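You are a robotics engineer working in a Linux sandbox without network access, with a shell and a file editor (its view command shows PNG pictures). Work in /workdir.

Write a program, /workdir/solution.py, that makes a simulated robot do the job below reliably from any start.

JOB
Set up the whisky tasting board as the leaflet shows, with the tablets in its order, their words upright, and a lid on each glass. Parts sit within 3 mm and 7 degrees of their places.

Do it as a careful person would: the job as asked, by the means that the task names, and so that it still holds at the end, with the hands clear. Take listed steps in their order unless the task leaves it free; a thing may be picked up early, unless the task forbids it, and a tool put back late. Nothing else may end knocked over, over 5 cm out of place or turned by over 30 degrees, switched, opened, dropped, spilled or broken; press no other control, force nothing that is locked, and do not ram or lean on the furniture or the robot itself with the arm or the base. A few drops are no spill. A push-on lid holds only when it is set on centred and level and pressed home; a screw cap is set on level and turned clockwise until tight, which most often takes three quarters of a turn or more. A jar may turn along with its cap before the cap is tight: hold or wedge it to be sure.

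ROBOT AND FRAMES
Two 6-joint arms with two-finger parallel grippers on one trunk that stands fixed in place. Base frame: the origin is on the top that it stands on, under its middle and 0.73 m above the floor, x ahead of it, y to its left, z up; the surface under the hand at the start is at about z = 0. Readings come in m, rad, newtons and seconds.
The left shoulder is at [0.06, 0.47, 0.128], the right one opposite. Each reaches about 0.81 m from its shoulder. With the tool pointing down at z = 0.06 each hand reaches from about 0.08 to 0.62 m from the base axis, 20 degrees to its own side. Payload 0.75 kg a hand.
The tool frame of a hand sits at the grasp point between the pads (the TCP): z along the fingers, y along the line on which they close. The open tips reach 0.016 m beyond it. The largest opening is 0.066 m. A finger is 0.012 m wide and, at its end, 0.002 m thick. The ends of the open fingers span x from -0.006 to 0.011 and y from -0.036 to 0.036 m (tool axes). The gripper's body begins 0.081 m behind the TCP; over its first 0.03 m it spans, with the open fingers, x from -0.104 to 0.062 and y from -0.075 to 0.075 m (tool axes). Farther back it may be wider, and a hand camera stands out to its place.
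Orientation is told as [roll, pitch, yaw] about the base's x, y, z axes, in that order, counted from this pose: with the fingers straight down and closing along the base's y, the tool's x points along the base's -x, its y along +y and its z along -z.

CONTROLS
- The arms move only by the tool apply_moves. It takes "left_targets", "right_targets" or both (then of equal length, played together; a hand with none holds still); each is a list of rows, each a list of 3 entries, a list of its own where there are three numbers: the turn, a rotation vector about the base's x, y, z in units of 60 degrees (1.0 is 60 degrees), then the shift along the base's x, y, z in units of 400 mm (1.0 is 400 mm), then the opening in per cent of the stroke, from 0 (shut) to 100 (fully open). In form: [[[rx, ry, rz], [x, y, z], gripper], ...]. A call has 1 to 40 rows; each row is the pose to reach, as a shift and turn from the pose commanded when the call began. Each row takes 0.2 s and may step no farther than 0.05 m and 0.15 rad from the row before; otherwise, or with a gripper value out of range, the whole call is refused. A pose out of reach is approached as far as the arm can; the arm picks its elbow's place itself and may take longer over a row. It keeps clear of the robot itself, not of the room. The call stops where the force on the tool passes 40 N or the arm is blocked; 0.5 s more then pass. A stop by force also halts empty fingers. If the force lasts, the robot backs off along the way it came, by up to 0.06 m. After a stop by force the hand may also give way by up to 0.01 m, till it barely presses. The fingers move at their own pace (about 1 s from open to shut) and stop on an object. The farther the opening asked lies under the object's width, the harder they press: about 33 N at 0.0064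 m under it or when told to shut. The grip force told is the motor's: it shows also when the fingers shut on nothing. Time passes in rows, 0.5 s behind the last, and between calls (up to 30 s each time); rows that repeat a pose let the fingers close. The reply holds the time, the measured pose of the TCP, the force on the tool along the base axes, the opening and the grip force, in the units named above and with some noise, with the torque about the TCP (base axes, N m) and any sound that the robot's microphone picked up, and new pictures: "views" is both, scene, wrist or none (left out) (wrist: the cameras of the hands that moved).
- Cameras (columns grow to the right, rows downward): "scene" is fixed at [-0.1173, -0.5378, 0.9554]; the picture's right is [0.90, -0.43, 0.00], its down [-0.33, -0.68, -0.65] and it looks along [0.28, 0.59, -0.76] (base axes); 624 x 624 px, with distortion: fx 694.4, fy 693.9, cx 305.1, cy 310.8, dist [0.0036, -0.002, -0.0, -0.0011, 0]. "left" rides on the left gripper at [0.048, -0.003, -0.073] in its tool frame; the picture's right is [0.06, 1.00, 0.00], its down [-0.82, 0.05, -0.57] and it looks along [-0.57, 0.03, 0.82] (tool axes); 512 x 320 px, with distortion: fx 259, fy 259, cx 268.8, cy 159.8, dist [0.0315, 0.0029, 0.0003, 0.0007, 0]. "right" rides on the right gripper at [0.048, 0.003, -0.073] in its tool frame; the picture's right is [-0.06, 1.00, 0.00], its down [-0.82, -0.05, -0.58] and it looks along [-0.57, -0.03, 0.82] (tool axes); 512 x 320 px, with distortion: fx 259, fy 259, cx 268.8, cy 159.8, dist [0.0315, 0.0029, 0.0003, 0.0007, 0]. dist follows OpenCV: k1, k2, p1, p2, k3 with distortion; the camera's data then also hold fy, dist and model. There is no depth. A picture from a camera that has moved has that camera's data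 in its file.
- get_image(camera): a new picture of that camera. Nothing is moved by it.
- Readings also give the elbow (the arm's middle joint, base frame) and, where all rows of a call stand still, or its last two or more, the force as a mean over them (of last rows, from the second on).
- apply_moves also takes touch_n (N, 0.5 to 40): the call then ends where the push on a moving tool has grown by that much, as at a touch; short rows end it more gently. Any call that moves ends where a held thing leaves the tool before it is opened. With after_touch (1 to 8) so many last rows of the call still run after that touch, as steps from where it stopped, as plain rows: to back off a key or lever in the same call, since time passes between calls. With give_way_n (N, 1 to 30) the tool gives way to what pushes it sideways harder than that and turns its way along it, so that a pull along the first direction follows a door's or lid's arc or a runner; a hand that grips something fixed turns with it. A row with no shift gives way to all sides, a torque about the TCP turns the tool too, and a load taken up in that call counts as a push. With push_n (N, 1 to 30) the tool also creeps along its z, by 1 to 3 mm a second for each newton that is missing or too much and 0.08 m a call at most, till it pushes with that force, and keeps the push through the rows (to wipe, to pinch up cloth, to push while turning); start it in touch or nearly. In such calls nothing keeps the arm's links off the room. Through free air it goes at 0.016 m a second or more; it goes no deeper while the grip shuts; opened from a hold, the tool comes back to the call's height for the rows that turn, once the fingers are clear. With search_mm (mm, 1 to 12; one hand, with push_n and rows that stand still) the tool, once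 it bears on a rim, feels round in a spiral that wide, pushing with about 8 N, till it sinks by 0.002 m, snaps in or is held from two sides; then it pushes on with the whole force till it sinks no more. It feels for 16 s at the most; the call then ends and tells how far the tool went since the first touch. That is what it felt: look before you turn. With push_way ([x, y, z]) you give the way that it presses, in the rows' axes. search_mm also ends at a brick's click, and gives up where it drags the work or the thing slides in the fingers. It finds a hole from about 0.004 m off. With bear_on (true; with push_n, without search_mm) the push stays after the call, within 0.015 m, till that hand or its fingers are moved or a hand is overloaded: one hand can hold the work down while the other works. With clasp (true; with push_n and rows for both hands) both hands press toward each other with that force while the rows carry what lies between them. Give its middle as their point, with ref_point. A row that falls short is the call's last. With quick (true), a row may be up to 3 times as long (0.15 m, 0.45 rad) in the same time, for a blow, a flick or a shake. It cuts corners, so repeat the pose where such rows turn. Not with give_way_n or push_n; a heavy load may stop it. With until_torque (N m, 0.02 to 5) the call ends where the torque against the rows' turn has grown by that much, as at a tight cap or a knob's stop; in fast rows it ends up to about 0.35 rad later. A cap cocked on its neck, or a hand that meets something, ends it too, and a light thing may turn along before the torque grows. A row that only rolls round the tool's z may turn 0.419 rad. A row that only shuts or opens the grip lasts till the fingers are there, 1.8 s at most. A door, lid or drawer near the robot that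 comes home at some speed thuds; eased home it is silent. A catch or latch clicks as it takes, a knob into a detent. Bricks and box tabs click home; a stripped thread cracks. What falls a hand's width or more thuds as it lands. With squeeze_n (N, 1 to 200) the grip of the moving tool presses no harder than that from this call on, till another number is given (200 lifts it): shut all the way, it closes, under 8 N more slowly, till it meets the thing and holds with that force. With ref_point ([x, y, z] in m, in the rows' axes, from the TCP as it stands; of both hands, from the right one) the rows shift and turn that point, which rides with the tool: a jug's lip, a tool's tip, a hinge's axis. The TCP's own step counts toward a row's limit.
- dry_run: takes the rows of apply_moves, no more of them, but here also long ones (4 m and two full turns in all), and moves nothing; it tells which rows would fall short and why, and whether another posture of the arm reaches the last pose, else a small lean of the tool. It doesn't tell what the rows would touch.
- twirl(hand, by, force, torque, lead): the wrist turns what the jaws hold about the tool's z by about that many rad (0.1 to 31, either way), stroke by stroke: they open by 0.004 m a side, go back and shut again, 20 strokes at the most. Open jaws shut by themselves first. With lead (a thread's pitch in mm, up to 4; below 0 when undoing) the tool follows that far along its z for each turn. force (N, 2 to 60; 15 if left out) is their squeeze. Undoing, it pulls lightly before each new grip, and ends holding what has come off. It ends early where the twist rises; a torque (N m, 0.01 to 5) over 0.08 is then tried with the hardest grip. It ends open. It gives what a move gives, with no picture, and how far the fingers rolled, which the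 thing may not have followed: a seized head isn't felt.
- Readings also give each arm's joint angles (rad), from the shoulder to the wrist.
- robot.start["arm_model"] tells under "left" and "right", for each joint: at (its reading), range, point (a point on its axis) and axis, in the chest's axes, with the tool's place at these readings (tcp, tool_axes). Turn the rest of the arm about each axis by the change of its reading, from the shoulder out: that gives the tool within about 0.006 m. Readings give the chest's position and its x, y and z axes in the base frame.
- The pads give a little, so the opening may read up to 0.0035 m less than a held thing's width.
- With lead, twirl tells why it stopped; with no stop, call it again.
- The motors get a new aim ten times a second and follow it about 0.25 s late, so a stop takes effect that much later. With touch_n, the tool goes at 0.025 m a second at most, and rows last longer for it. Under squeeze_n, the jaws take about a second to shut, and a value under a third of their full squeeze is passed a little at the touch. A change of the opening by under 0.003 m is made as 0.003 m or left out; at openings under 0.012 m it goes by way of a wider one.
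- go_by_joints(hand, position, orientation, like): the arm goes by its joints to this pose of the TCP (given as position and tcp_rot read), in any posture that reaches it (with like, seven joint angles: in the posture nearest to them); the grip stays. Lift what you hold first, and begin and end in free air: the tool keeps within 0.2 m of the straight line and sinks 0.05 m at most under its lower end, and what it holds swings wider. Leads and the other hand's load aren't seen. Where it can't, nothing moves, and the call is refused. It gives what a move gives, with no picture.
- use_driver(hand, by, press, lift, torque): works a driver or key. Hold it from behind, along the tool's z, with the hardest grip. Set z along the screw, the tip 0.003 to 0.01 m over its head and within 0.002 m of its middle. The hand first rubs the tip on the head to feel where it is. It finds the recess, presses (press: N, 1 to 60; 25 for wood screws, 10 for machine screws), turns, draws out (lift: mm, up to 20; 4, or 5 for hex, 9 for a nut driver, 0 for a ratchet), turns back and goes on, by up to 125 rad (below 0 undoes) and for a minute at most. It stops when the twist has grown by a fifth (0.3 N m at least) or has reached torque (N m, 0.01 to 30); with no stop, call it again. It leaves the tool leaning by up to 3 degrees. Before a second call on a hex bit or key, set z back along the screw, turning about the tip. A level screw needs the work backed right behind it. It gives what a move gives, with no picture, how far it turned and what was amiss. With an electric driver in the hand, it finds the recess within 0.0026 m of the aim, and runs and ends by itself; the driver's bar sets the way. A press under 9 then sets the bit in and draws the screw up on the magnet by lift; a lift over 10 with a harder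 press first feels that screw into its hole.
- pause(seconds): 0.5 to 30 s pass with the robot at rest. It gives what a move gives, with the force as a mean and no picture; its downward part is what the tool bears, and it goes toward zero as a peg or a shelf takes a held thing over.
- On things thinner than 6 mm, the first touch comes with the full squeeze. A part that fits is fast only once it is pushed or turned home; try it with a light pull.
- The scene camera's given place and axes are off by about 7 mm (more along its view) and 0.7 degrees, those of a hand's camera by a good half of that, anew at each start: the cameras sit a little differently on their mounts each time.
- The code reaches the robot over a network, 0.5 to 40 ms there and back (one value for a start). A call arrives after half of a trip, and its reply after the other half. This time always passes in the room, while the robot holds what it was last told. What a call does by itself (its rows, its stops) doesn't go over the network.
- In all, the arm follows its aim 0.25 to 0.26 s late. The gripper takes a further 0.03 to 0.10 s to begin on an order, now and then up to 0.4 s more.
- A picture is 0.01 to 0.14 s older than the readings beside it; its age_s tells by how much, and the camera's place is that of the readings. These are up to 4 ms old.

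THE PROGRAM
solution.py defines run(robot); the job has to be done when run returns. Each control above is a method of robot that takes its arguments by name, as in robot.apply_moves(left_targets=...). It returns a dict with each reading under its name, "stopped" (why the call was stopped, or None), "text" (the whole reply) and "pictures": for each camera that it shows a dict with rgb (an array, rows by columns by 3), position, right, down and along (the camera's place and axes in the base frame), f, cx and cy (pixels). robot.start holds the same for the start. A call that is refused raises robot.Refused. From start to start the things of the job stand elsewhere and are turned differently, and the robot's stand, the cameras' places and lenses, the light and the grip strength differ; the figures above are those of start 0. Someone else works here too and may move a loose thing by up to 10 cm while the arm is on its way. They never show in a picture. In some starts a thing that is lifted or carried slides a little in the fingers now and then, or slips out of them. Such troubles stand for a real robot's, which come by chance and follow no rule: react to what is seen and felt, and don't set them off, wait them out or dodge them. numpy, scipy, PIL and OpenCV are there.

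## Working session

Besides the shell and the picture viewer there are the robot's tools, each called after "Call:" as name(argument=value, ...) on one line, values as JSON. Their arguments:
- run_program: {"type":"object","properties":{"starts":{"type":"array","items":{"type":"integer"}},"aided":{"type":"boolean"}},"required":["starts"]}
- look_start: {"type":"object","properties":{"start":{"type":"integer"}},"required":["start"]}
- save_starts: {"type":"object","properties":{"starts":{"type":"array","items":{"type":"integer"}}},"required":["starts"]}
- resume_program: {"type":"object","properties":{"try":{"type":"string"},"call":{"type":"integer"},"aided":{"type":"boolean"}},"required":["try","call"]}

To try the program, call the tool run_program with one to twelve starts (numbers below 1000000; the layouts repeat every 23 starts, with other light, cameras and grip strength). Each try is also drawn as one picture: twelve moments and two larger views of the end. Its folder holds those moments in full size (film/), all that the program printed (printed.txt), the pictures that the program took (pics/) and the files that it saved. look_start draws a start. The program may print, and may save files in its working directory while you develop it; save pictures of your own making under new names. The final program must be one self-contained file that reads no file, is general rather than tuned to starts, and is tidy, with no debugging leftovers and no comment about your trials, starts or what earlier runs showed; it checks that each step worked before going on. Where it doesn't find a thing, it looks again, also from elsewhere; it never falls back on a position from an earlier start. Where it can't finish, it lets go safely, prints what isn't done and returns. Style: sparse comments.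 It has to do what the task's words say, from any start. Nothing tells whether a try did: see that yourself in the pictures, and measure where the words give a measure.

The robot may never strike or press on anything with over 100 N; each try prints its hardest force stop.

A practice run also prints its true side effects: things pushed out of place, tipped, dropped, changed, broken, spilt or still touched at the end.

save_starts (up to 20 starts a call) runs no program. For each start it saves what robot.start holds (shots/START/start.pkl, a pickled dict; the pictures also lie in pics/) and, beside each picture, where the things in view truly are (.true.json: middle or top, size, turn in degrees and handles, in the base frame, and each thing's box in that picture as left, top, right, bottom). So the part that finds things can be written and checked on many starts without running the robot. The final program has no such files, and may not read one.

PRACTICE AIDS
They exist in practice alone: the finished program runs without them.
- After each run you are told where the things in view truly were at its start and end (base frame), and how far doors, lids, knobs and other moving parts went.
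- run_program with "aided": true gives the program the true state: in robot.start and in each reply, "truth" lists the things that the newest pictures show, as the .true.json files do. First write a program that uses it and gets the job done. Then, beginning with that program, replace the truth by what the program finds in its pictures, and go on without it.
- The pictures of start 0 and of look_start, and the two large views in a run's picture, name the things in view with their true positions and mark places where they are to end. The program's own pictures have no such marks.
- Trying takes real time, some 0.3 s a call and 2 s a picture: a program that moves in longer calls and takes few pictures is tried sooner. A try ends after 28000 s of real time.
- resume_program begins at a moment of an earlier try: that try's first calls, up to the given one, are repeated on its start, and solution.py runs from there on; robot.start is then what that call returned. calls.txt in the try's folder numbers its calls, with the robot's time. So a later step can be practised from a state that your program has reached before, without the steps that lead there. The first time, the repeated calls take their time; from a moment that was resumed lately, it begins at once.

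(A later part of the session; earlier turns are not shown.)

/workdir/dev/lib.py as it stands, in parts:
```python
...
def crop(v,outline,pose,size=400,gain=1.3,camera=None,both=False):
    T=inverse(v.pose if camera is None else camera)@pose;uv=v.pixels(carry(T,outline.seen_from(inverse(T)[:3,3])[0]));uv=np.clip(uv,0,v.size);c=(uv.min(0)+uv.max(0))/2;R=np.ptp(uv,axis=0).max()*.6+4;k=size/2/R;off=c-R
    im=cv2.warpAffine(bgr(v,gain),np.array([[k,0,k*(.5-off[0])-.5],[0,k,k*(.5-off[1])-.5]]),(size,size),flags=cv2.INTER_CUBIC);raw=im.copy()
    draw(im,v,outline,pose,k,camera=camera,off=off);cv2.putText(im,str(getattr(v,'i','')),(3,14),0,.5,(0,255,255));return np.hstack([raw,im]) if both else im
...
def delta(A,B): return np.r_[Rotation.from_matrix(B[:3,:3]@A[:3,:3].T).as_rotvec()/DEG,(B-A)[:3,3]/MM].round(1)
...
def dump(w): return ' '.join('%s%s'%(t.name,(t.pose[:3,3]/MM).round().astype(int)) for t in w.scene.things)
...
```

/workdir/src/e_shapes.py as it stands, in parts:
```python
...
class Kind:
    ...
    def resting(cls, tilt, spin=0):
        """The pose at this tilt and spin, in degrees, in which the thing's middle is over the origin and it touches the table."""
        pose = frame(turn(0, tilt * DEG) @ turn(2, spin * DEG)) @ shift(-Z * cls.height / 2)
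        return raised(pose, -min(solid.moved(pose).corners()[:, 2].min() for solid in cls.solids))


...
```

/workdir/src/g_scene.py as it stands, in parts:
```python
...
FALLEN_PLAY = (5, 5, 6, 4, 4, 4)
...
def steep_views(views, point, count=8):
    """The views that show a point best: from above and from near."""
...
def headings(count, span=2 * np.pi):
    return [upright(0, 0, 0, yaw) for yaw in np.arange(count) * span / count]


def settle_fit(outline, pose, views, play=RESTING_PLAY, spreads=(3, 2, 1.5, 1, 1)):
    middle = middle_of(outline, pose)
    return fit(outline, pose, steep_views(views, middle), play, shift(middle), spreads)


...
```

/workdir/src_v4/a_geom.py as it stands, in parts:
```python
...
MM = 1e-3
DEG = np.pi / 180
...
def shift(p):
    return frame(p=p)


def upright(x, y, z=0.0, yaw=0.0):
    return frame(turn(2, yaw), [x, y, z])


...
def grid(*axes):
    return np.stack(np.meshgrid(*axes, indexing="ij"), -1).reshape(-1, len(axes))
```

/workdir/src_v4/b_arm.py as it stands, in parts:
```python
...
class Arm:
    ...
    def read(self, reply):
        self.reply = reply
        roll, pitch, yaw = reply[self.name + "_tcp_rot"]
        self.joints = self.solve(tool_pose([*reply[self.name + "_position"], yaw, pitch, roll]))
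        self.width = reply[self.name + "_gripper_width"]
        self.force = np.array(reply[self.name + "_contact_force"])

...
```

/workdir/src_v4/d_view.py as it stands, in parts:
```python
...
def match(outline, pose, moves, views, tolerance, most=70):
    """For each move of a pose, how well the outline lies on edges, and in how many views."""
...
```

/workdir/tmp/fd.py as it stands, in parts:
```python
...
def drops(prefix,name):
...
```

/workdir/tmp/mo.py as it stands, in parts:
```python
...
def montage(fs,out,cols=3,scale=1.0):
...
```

```bash
cd /workdir && cat > tmp/f5.py <<'E'
exec(open('/workdir/tmp/fd.py').read())
ims=[];out=[]
for name,kind in(('lid',Lid),('jug',Jug)):
  for d in drops('019',name):
    if d['tilt']<80*DEG: continue
    W=steep_views(d['views'],d['centre'],7);O=kind.side_outline;best=(0,)
    if not W: print('unseen',d['run'],d['n']);continue
    mv=shift(grid(*[np.arange(-12,13,2)*MM]*2,[0]))
    for H in headings(60):
        T=upright(*d['centre'][:2])@H@kind.resting(d['tilt']/DEG);t,s=match(O,T,mv,W,2);sc=t/(s+.5)
        if sc.max()>best[0]: best=(sc.max(),mv[sc.argmax()]@T)
    f=settle_fit(O,best[1],W,FALLEN_PLAY);print(d['run'],d['n'],len(W),best[0],f.support,f.count,delta(best[1],f.pose))
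    ims+=[crop(v,O,f.pose,300,1.1) for v in (W*4)[:5]]
    for v in W: v.maps={};v.o=None;v.arm.robot=None;v.arm.reply=None
    out.append((name,W,f.pose))
montage(ims,'/workdir/tmp/a.png',5);pickle.dump(out,open('tmp/flip.pkl','wb'))
E
python3 tmp/f5.py
```

```text
019_start4 386 5 0.5586045327221798 0.6984853754927232 572 [-1.  -4.7  6.5 -1.9  3.1 -3. ]
019_start4 486 7 0.5228832866479926 0.7051935764402152 800 [ 1.7 -0.6 -2.5  1.1 -0.3 -0.9]
019_start9 749 4 0.4630992196209588 0.5288240313529967 445 [-2.5 -1.2  1.7  1.   4.7 -5.1]
019_start3 586 5 0.5000067081631283 0.6211580950766802 256 [-1.2 -5.6  2.4  1.2 -0.5 -5.2]
019_start4 417 6 0.5372654368233218 0.7813577336662867 293 [-1.   1.3  1.2  1.6  0.2 -2.5]
```

View /workdir/tmp/a.png

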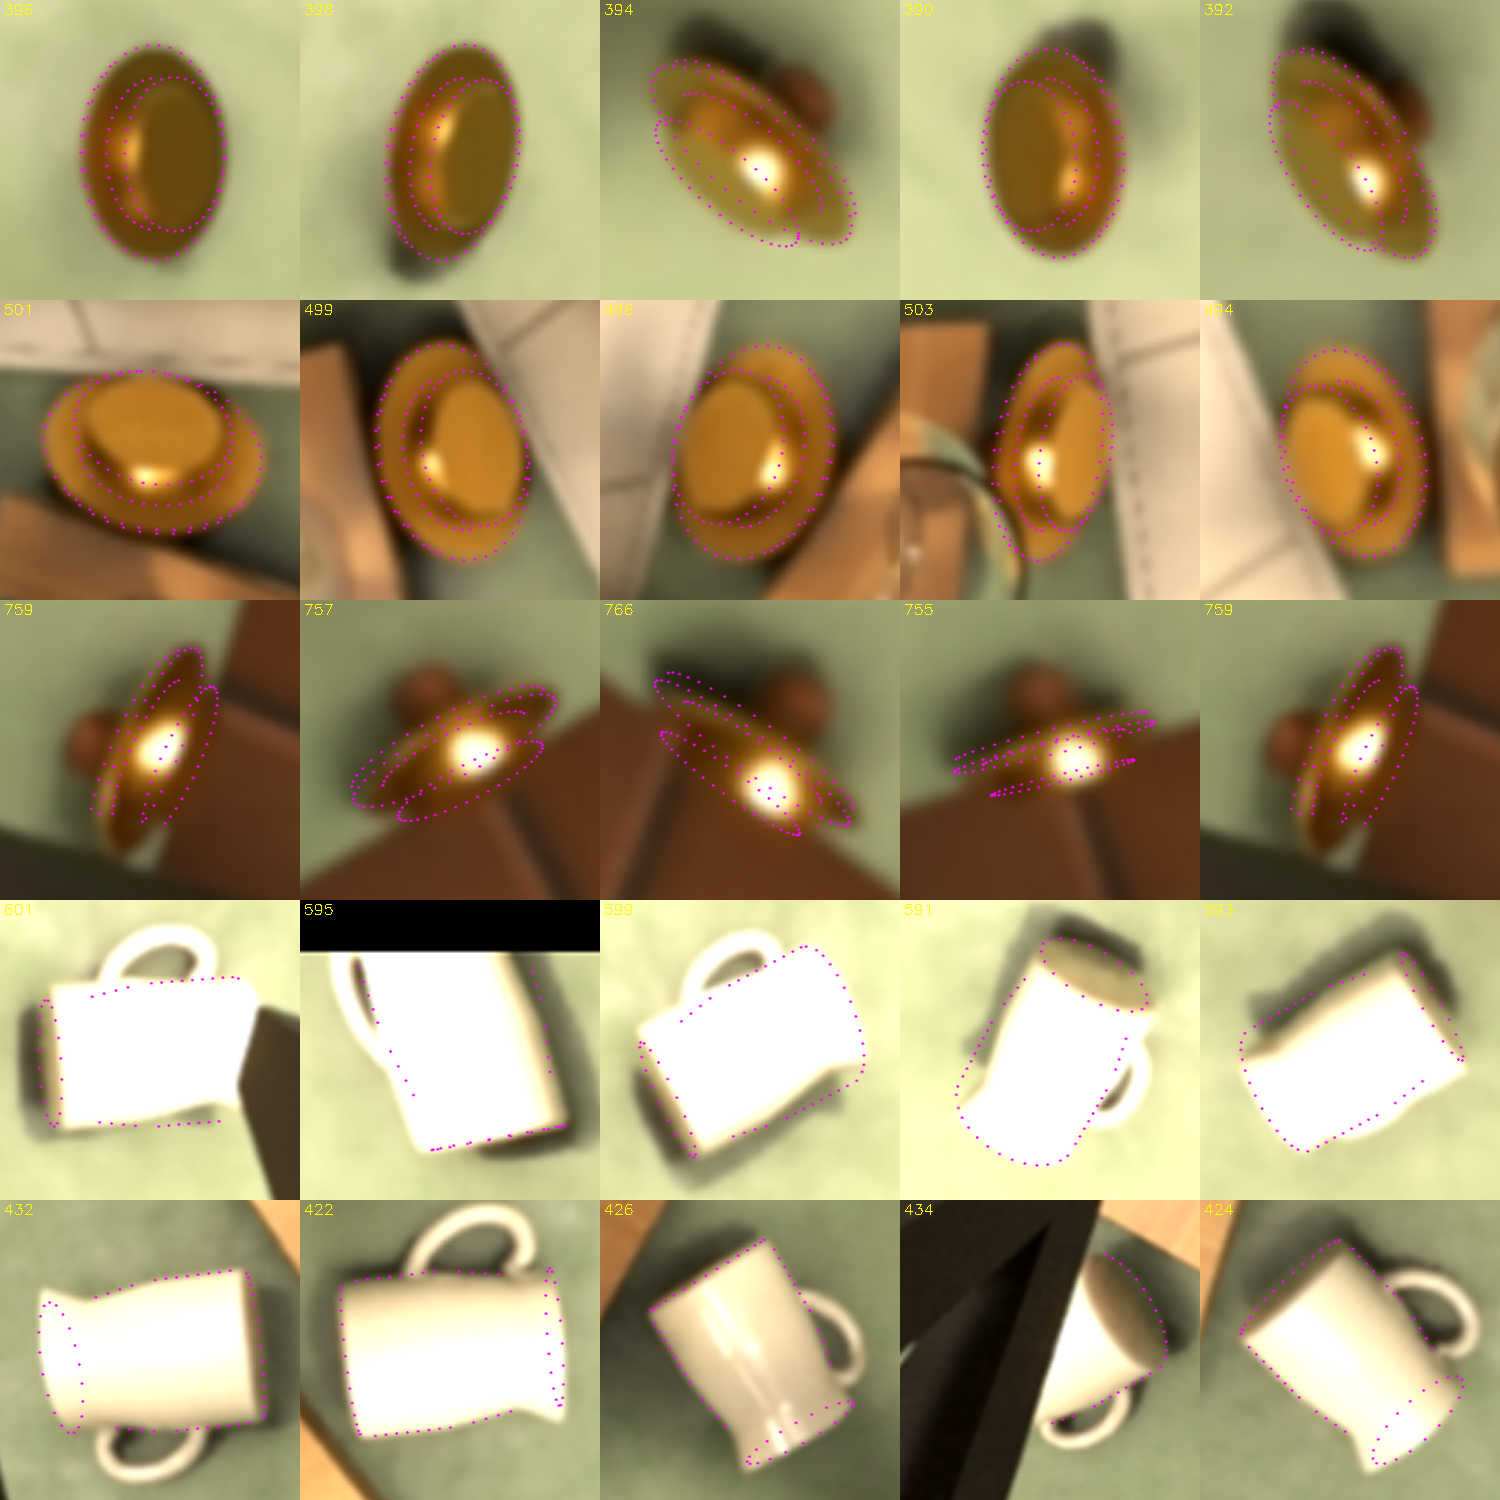

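```bash
cd /workdir && ls && wc -l src/*.py && cat src/e_shapes.py
```

```text
dev
exp
pics
runs
shots
solution.py
src
src_v1
src_v2
src_v3
src_v4
start0
tmp
   110 src/a_geom.py
   190 src/b_arm.py
   172 src/c_space.py
   270 src/d_view.py
   166 src/e_shapes.py
   135 src/f_calib.py
   285 src/g_scene.py
   102 src/h_motion.py
    62 src/i_plan.py
   164 src/j_lookout.py
   277 src/k_handling.py
   151 src/l_job.py
  2084 total


# ---------------------------------------------------------------- the things, in mm

BOARD_TOP = 24
STATIONS = (-125, -45, 35)
GLASS_ROW, SLOT_ROW, JUG_SPOT = 18, -40, 122


def board_outline():
    outline = Outline()

    def border(x, y, half_x, half_y, step, side):
        for way, long, short in ((X, half_y, half_x), (Y, half_x, half_y)):
            for out in (way, -way):
                middle, run = np.array([x, y, BOARD_TOP]) + out * short, np.cross(Z, out) * (long - 2)
                outline.straight([(0, -1), (0, 0), (-1, 0)], middle - run, middle + run, out * side, Z,
                                 max(2, int(2 * long / step)), kind=FALL, inner=True)

    border(0, 0, 170, 56, 6, 1)
    for x, y, radius in [(x, GLASS_ROW, 27.5) for x in STATIONS] + [(JUG_SPOT, 0, 26.5)]:
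        outline.sweep([(0, -1), (0, 0), (-1, 0)], (circle(radius, BOARD_TOP, 40) + [x, y, 0]) * MM,
                      -circle(1, 0, 40), Z, kind=FALL, inner=True)
    for x in STATIONS:
        border(x, SLOT_ROW, 22.8, 3.8, 3.5, -1)
    return outline


def fingers_outline(width):
    outline = Outline()
    for corners in finger_outlines(width):
        for ends, count in zip(([0, 1], [1, 2], [2, 3]), (24, 6, 24)):
            outline.tube(corners[ends] / MM, 0, count)
    return outline


BOARD_OUTLINE = board_outline()


def ring(radius, z):
    return circle(radius, z, 40)[np.r_[:40, 0]]


def ball_ring(radius, z, size, count=8):
    return np.c_[circle(radius, z, count), np.full(count, size)] * MM


def stack(*discs):
    return [Solid(np.eye(4), *np.array(disc) * MM) for disc in discs]


# A thing is held at the height waist, where it is width wide, with the fingers closing along one of closings.
Site = namedtuple("Site", "waist width opening closings")


def site(waist, width, opening, closings=range(0, 360, 15)):
    return Site(waist * MM, width * MM, opening * MM, np.array(closings) * DEG)


class Kind:
    """What the parts of one sort share. A part's origin is the middle of its underside.

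    It is held at the first of its sites, and at the others only when it has fallen.
    It repeats itself after a turn by heading, and sinks by depth into its place.
    Standing, a find counts when its score and its support add up to proof.
    Fallen, it is looked for at the tilts in falls, and needs fallen_proof. Past side_tilt it shows its side_outline.
    It lies at the tilt and spin in lying, and comes upright when it is let go at the tilt in righting.
    """
    heading = None
    proof, fallen_proof = 1.2, 0.68
    side_tilt = 0.5
    depth = 10 * MM
    hover = 45 * MM

    @classmethod
    def outline_at(cls, pose):
        return cls.side_outline if tilt_of(pose) > cls.side_tilt else cls.outline

    @classmethod
    def resting(cls, tilt, spin=0):
        """The pose at this tilt and spin, in degrees, in which the thing's middle is over the origin and it touches the table."""
        pose = frame(turn(0, tilt * DEG) @ turn(2, spin * DEG)) @ shift(-Z * cls.height / 2)
        return raised(pose, -min(solid.moved(pose).corners()[:, 2].min() for solid in cls.solids))


BOWL = [(13, 47), (22, 55), (27.9, 76), (23.6, 100), (20.8, 123)]


class Glass(Kind):
    name, height = "glass", 125 * MM
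    sites = [site(76, 55, 66), site(25, 8, 26)]
    hover, proof, fallen_proof = 68 * MM, 0.88, 0.55
    falls, lying, righting = (25, 40, 55, 68, 79, 88.5, 99), (88.5, 0), 10
    body = outline = Outline().tube(ring(20.55, 125.4), 0, 60, DARK_LINE).flank(BOWL, 20, ANY_LINE)
    in_hand = Outline().tube(ring(20.55, 125.4), 0, 60, DARK_LINE).tube(ring(7.9, 43.7), 0, 30, THIN_LINE).flank(BOWL, 12, ANY_LINE)
    side_outline = (Outline().tube(ring(20.55, 125.4), 0, 24).flank(BOWL, 20)
                    .tube([(0, 0, 10), (0, 0, 36)], 2.2, 8).tube(ring(26, 1), 0, 30))
    solids = stack((0, 4, 26.3), (4, 45, 7), (45, 56, 22), (56, 100, 28), (100, 125, 23.5))
    balls = np.vstack([beads((0, 0, 76, 29), (0, 0, 106, 26), 2), beads((0, 0, 15, 8), (0, 0, 45, 16), 2), ball_ring(22, 4, 4, 12)])


class Lid(Kind):
    name, height = "lid", 25 * MM
    sites = [site(20, 15, 34), site(7.5, 47, 62)]
    depth, side_tilt = 7 * MM, 1.3
    falls, lying, righting = (22, 45, 136, 180), (136, 0), 60
    body = outline = in_hand = (Outline().rims([(17, 6.5), (24, 6.5), (23.1, 8.8), (8, 8.8)], 48, inner=True)
                                .flank([(8, 11), (8, 21)], 5).rims([(8, 20), (8, 22.7), (6.2, 25), (0, 25)], 20))
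    side_outline = Outline().rims([(0, 0), (17, 0), (17, 6.5), (24, 6.5), (23.1, 8.8), (8, 8.8)], 40, inner=True)
    solids = stack((0, 6.5, 18), (6.5, 9, 24), (9, 25, 8))
    balls = np.vstack([ball_ring(21, 6, 4, 12), ball_ring(13, 4, 4, 6), ball_ring(0, 17, 8, 1)])


JUG_LIP = [(22 * np.cos(a), 22 * np.sin(a)) for a in np.radians(np.arange(-120, 121, 30))]
JUG_LIP = np.c_[[(-28, 0), (-26, -4.5), (-19, -12.5)] + JUG_LIP + [(-19, 12.5), (-26, 4.5), (-28, 0)], np.full(15, 67.3)]
JUG_HANDLE = [(26, 0, 62.5), (33, 0, 63.5), (39, 0, 58.5), (41.5, 0, 50), (39, 0, 41), (30, 0, 31)]


def jug_wall():
    return (Outline().flank([(25, 3), (25, 32)], 8).flank([(24.6, 36), (21.5, 53)], 4)
            .rims([(0, 0), (24, 0), (25, 1.5), (25, 30)], 30))


class Jug(Kind):
    name, height = "jug", 68 * MM
    sites = [site(30, 48, 64, [side + off for side in (90, 270) for off in range(-36, 37, 12)]), site(20, 48, 64)]
    hover, proof = 58 * MM, 1.1
    heading = 2 * np.pi
    falls, lying, righting = (25, 45, 68, 92), (92, -32), 12
    body = Outline().tube(ring(22, 67.3), 0, 40).flank([(25, 3), (25, 32)], 6)
    outline = in_hand = jug_wall().tube(JUG_LIP, 0, 60).tube(JUG_HANDLE, 3.2, 14)
    side_outline = jug_wall().tube(ring(22, 67.3), 0, 20)
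    solids = stack((0, 68, 25)) + [Solid(shift([0.0085, 0, 0]), 0.025, 0.068, 0.005, (0.0315, 0))]
    balls = np.vstack([ball_ring(20, 5, 5, 12), beads((0, 0, 26, 26), (0, 0, 50, 28), 2), beads((33, 0, 38, 10), (36, 0, 58, 10), 2)])


def tablet_outline(bottom):
    """The edges of a tablet that stands this deep in a slot."""
    def section(a, b):
        return (np.array([(1, -1), (1, 1), (-1, 1), (-1, -1), (1, -1), (1, 1)]) * [a - 0.2, b - 0.2]).tolist()

    outline = Outline().straight(section(22, 3), (0, 0, bottom + 2), (0, 0, 42), X, Y, 14)
    for corners, run, outward, count in ((section(3, 22), 20 * X, Y, 16), (section(22, 22), 1.5 * Y, X, 2)):
        outline.straight(corners[:4], 22 * Z - run, 22 * Z + run, outward, Z, count, inner=True)
        if not bottom:
            outline.straight(corners[2:], 22 * Z - run, 22 * Z + run, outward, Z, count)
    return outline


class Tablet(Kind):
    name, height = "tablet", 44 * MM
    sites = [site(31, 43, 54, (0, 180))]
    depth = 15 * MM
    heading = np.pi
    outline = tablet_outline(15)
    side_outline = in_hand = tablet_outline(0)
    solids = [Solid(np.eye(4), 0, 0.044, 0, (0.022, 0.003))]
    balls = np.vstack([beads((-18, 0, z, 4), (18, 0, z, 4), 5) for z in (4, 22)])


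LEAN = frame(turn(0, 63 * DEG))
LEAFLET = Outline()
for ends in ([(-205, 0, 0), (205, 0, 0)], [(-210, 5, 0), (-210, 292, 0)], [(210, 5, 0), (210, 292, 0)]):
    LEAFLET.tube(carry(LEAN, np.array(ends, float)), 0, 40)
LEAFLET_SOLIDS = [Solid(LEAN @ shift([0, 0.1485, 0]), -0.05, 0.001, 0, (0.21, 0.1485)), block((-0.21, 0.11, 0), (0.21, 0.2, 0.2))]
LEAFLET_TABLETS = np.array([(-76, 61.5, 0), (-47.5, 57.5, 0), (-18.5, 52.5, 0)]) * MM
```

```bash
cd /workdir && cat src/g_scene.py
```

```text
# ---------------------------------------------------------------- finding things

TINTS = {"yellow": (0.1, -1), "red": (1, 0.05), "blue": (-0.2, 1)}
NEUTRAL_HUE = np.array([0.08, -0.25])
RESTING_PLAY = (0.2, 0.2, 6, 4, 4, 1.5)
FALLEN_PLAY = (5, 5, 6, 4, 4, 4)
RACK_FLOOR = 5 * MM


def learn_table(views):
    """Takes the commonest hue that each camera sees before the robot for the table's."""
    points = grid(np.arange(0.1, 0.5, 0.01), np.arange(-0.2, 0.5, 0.01), [0])[None]
    for arm in {view.arm for view in views}:
        seen = [colours_at(view, points, 0.55) for view in views if view.arm is arm]
        arm.table_hue = np.median(hues(np.vstack([colours[shown] for colours, shown in seen])), 0)


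def is_table(view, colours):
    return norm(hues(colours) - view.arm.table_hue, axis=-1) < 0.13


def is_paper(view, colours):
    red, blue = np.moveaxis(hues(colours) - view.arm.table_hue, -1, 0)
    return (blue > 0.08) & (red < 0.25) & (colours[..., 1] > 110)


def has_tint(colours, tint):
    cast = hues(colours) - NEUTRAL_HUE
    return (cast @ unit(np.array(TINTS[tint])) > np.maximum(0.22, 0.92 * norm(cast, axis=-1))) & (colours.max(-1) > 45)


def steep_views(views, point, count=8):
    """The views that show a point best: from above and from near."""
    merits = []
    for view in views:
        seen = carry(inverse(view.pose), point[None])
        steepness = (view.pose[2, 3] - point[2]) / norm(seen)
        merits.append((seen[0, 2] > 0.02 and steepness > 0.55 and view.shows(view.pixels(seen))[0]) * steepness ** 2 / norm(seen))
    return [views[i] for i in np.argsort(merits)[::-1][:count] if merits[i] > 0]


def scan(shapes, views, area, stride=1):
    """For cells of an area, how well the best of some outlines, each in its pose, matches there, and which that is."""
    scores, picks = np.zeros(area.shape), np.zeros(area.shape, int)
    outline, pose = shapes[0]
    height, size = middle_of(outline, pose)[2], 4 + 10 * stride
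    for i, j in grid(range(0, area.shape[0], size), range(0, area.shape[1], size)):
        tile = np.s_[i:i + size:stride, j:j + size:stride]
        cells = MAP_XY[tile][area[tile]]
        if len(cells):
            middle = cells.mean(0)
            moves = shift(np.c_[cells - middle, np.zeros(len(cells))])
            near = steep_views(views, np.r_[middle, height], 10 - 2 * stride)
            results = [match(outline, upright(*middle) @ pose, moves, near, 1 + stride) for outline, pose in shapes]
            results = np.array([total / (sight + 0.15 * len(near) + 0.3) for total, sight in results])
            scores[tile][area[tile]], picks[tile][area[tile]] = results.max(0), results.argmax(0)
    return scores, picks


def middle_of(outline, pose):
    return carry(pose, outline.seen_from(inverse(pose)[:3, 2])[0]).mean(0)


def headings(count, span=2 * np.pi):
    return [upright(0, 0, 0, yaw) for yaw in np.arange(count) * span / count]


def settle_fit(outline, pose, views, play=RESTING_PLAY, spreads=(3, 2, 1.5, 1, 1)):
    middle = middle_of(outline, pose)
    return fit(outline, pose, steep_views(views, middle), play, shift(middle), spreads)


def find_spin(kind, pose, views):
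    """Turns a thing about its own axis till it matches best."""
    if not kind.heading:
        return pose
    near, nudges = steep_views(views, middle_of(kind.outline, pose)), shift(grid(*[[-CELL, 0, CELL]] * 2, [0]))
    return max((pose @ T for T in headings(36)), key=lambda T: match(kind.outline, T, nudges, near, 2)[0].max())


def find_upright(kind, views, area, count, floor):
    """Poses of round things that stand on a floor of this height, or a little askew."""
    scores, _ = scan([(kind.body, shift(Z * floor))], views, area)
    poses = []
    for cell in peaks(scores, 0.04, count + 2):
        if scores[cell] < 0.38:
            break
        found = settle_fit(kind.outline, find_spin(kind, upright(*MAP_XY[cell], floor), views), views)
        askew = settle_fit(kind.outline, found.pose, views, FALLEN_PLAY, COARSE + (1, 1))
        note("found?", kind.name, MAP_XY[cell] / MM, floor, scores[cell], found.support, askew.support, tilt_of(askew.pose) / DEG)
        if askew.support > found.support + 0.08 and tilt_of(askew.pose) > 4 * DEG:
            found = askew
        if scores[cell] + found.support > kind.proof:
            poses.append(found.pose)
    return poses[:count]


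def find_fallen(kind, views, floors):
    """Poses of things that lie or lean in areas with floors of given heights, the surest first."""
    rests = [T @ kind.resting(tilt) for tilt in kind.falls for T in headings(int(30 * np.sin(tilt * DEG)) + 1)]
    finds = []
    for floor, area in floors:
        shapes = [(kind.outline_at(rest), raised(rest, floor)) for rest in rests]
        scores, picks = scan(shapes, views, area, 2)
        for cell in filter(scores.__getitem__, peaks(scores, 0.012, 20)):
            outline, rest = shapes[picks[cell]]
            found = settle_fit(outline, upright(*MAP_XY[cell]) @ rest, views, FALLEN_PLAY, (5, 4, 3, 2, 1.5, 1, 1))
            finds.append((found.support * found.count / (found.count + 50), found.pose))
    finds.sort(key=lambda find: -find[0])
    note("fallen?", kind.name, [(round(float(merit), 2), (pose[:3, 3] / MM).round().tolist(), round(tilt_of(pose) / DEG)) for merit, pose in finds[:4]])
    return [find_spin(kind, pose, views) for merit, pose in finds if merit > kind.fallen_proof]


def find_racked(tint, views, area):
    """The pose of the tablet of this tint, found by its top edge."""
    shares, counts = vote(views, RACK_FLOOR + Tablet.height, lambda view, colours: has_tint(colours, tint))
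    scores, yaws = place_oblong(shares, (0.022, 0.004), 0.012, np.arange(0, 180, 6) * DEG)
    scores *= area * np.clip((counts - 1) / 4, 0, 1)
    for cell in peaks(scores, 0.03, 2):
        found = settle_fit(Tablet.outline, upright(*MAP_XY[cell], RACK_FLOOR, yaws[cell]), views, RESTING_PLAY[:5] + (0.05,))
        note("tablet?", tint, MAP_XY[cell] / MM, scores[cell], found.support)
        if scores[cell] > 0.3 and found.support > 0.62:
            return [found.pose]
    return []


def find_leaflets(views, table):
    """Poses of the leaning sheets, found by their lower edges."""
    paper = vote(views, 0.0, is_paper)[0] - table
    ticks, yaws, scores = np.arange(-85, 86) * CELL, np.arange(-130, -49, 2) * DEG, []
    for yaw in yaws:
        along, back = (grid(ticks, ticks) @ turn(2, yaw)[:2, :2]).T.reshape(2, len(ticks), -1)
        inside = (abs(along) < 0.21) & (back > 0) & (back < 0.025)
        around = (abs(along) < 0.24) & (back > -0.015) & (back < 0.025) & ~inside
        scores.append(cv2.filter2D(paper, -1, inside / inside.sum() - around / around.sum()))
    scores, yaws = np.max(scores, 0), yaws[np.argmax(scores, 0)]
    guesses = [upright(*MAP_XY[cell], 0, yaws[cell]) for cell in peaks(scores, 0.38, 3) if scores[cell] > 0.65]
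    return [fit(LEAFLET, T, views, (0.2, 0.2, 3, 8, 8, 1), spreads=(6, 4, 3, 2, 1.5, 1)).pose for T in guesses]


def read_order(leaflet, views):
    """The tints of the tablets in the leaflet's picture of the finished board, or None."""
    points = carry(leaflet @ LEAN, LEAFLET_TABLETS[:, None] + grid(*[np.arange(-2, 3) * MM] * 2, [0]))
    seen = [colours for colours, shown in (colours_at(view, points, -1) for view in views) if shown.all()]
    if not seen:
        return None
    casts = hues(np.median(seen, (0, 2))) - NEUTRAL_HUE
    agreement = {order: min(unit(cast) @ unit(np.array(TINTS[tint])) * min(norm(cast) / 0.25, 1) for cast, tint in zip(casts, order))
                 for order in permutations(TINTS)}
    order = max(agreement, key=agreement.get)
    note("order", order, agreement[order], casts.ravel())
    return order if agreement[order] > 0.6 else None


def find_obstacles(views, area):
    """Stacks of boxes round whatever hides the table in an area, up to where the table shows past it."""
    _, labels = cv2.connectedComponents(cv2.morphologyEx(np.uint8(area), cv2.MORPH_OPEN, np.ones((3, 3))))
    solids = []
    for label in range(1, labels.max() + 1):
        cells = MAP_XY[labels == label]
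        for height in (0.04, 0.07, 0.11, 0.15, 0.2):
            middle, size, angle = cv2.minAreaRect(np.float32(cells))
            solids.append(Solid(upright(*middle, 0, angle * DEG), 0, height + 0.005, CELL, np.array(size) / 2))
            note("obstacle", np.array(middle) / MM, np.array(size) / MM, height)
            seen = [(view, *colours_at(view, np.c_[cells, np.full(len(cells), height)][None])) for view in views]
            cells = cells[~np.any([shown & is_table(view, colours) for view, colours, shown in seen], 0)[0]]
            if len(cells) < 8:
                break
    return solids


# ---------------------------------------------------------------- what is where

UNKNOWN = [block((-1, -1, 0), (1, 1, 0.14)), block((0.51, -1, 0), (1, 1, 0.27))]
LID_SEAT = 118.5 * MM

Place = namedtuple("Place", "name kind tint local under")


def board_places(order, far_first):
    """The places on the board, in the leaflet's order of steps."""
    def local(kind, x, y):
        return upright(x * MM, y * MM, BOARD_TOP * MM - kind.depth)

    stations = STATIONS[::-1] if far_first else STATIONS
    tablets = [Place(tint + " tablet", Tablet, tint, local(Tablet, x, SLOT_ROW), None) for x, tint in zip(STATIONS, order)]
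    glasses = [Place("glass %d" % (STATIONS.index(x) + 1), Glass, None, local(Glass, x, GLASS_ROW), None) for x in stations]
    lids = [Place("lid on " + glass.name, Lid, None, raised(glass.local, LID_SEAT), glass) for glass in glasses]
    return tablets + glasses + lids + [Place("jug", Jug, None, local(Jug, JUG_SPOT, 0), None)]


class Thing:
    """A part. While it is held at a site, grip is its pose in the tool's frame; once it sits on the board, place is where."""

    def __init__(self, kind, pose, tint=None):
        self.kind, self.pose, self.tint = kind, pose, tint
        self.name = "%s %s" % (tint, kind.name) if tint else kind.name
        self.site = self.grip = self.place = None
        self.bias = np.eye(4)

    @property
    def middle(self):
        return carry(self.pose, Z[None] * self.kind.sites[0].waist)[0]

    @property
    def fallen(self):
        return tilt_of(self.pose) > 0.5

    @property
    def outline(self):
        return self.kind.outline_at(self.pose)

    def solids(self):
        return [solid.moved(self.pose) for solid in self.kind.solids]


class Scene:
    """The table with its walls, what stands on it for good, and the things of the job."""

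    def __init__(self):
        self.back, self.left = 0.63, 0.57
        self.unknown, self.fixed, self.things, self.places, self.board = UNKNOWN, [], [], [], None

    def move_board(self, pose):
        pose = upright(*pose[:2, 3], 0, yaw_of(pose))
        for thing in self.things:
            if thing.place:
                thing.pose = pose @ inverse(self.board) @ thing.pose
        self.board = pose

    def goal(self, place):
        return self.board @ place.local

    def holder(self, place):
        return next((thing for thing in self.things if thing.place is place), None)

    def open_places(self):
        return [place for place in self.places if not self.holder(place)]

    def lacking(self, kind, tint=None):
        wanted, known = ([(item.kind, item.tint) for item in items].count((kind, tint)) for items in (self.places, self.things))
        return wanted - known

    def complete(self):
        return len(self.things) == len(self.places)

    def mask(self, view, without=()):
        """Leaves the things out of a view."""
        for thing in self.things:
            if thing not in without:
                view.hide(np.vstack([solid.corners() for solid in thing.solids()]), 3)

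    def board_solid(self):
        return Solid(self.board, 0, BOARD_TOP * MM, 0, (0.17, 0.056))

    def parts(self, without=()):
        return [solid for thing in self.things if thing not in without for solid in thing.solids()]

    def standing(self, without=()):
        return TRUNK + self.fixed + ([] if self.board is None else [self.board_solid()]) + self.parts(without)

    def solids(self, without=()):
        solids = self.standing(without) + self.unknown + [block((-1, -1, -0.2), (1, 1, 0))]
        for inset, low, high in ((0.03, 0, 2), (0, 0.27, 0.35)):
            solids += [block((self.back + inset, -1, low), (2, 1, high)), block((-1, self.left + inset, low), (1, 2, high))]
        return solids

    def free(self, margin, more=(), without=()):
        """The cells of the table that lie so far from all that stands on it."""
        inside = (MAP_XY < [self.back - margin, self.left - margin]).all(-1)
        return inside & cells_clear(self.standing(without) + list(more), margin)

    def over_board(self, margin):
        return ~cells_clear([self.board_solid()], margin)


def cells_clear(solids, margin):
    area = np.ones(MAP_XY.shape[:2], bool)
    for height in (0.01, 0.03, 0.08):
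        points = grid(MAP_X, MAP_Y, [height])
        for solid in solids:
            area &= solid.distance(points).reshape(area.shape) > margin
    return area
```

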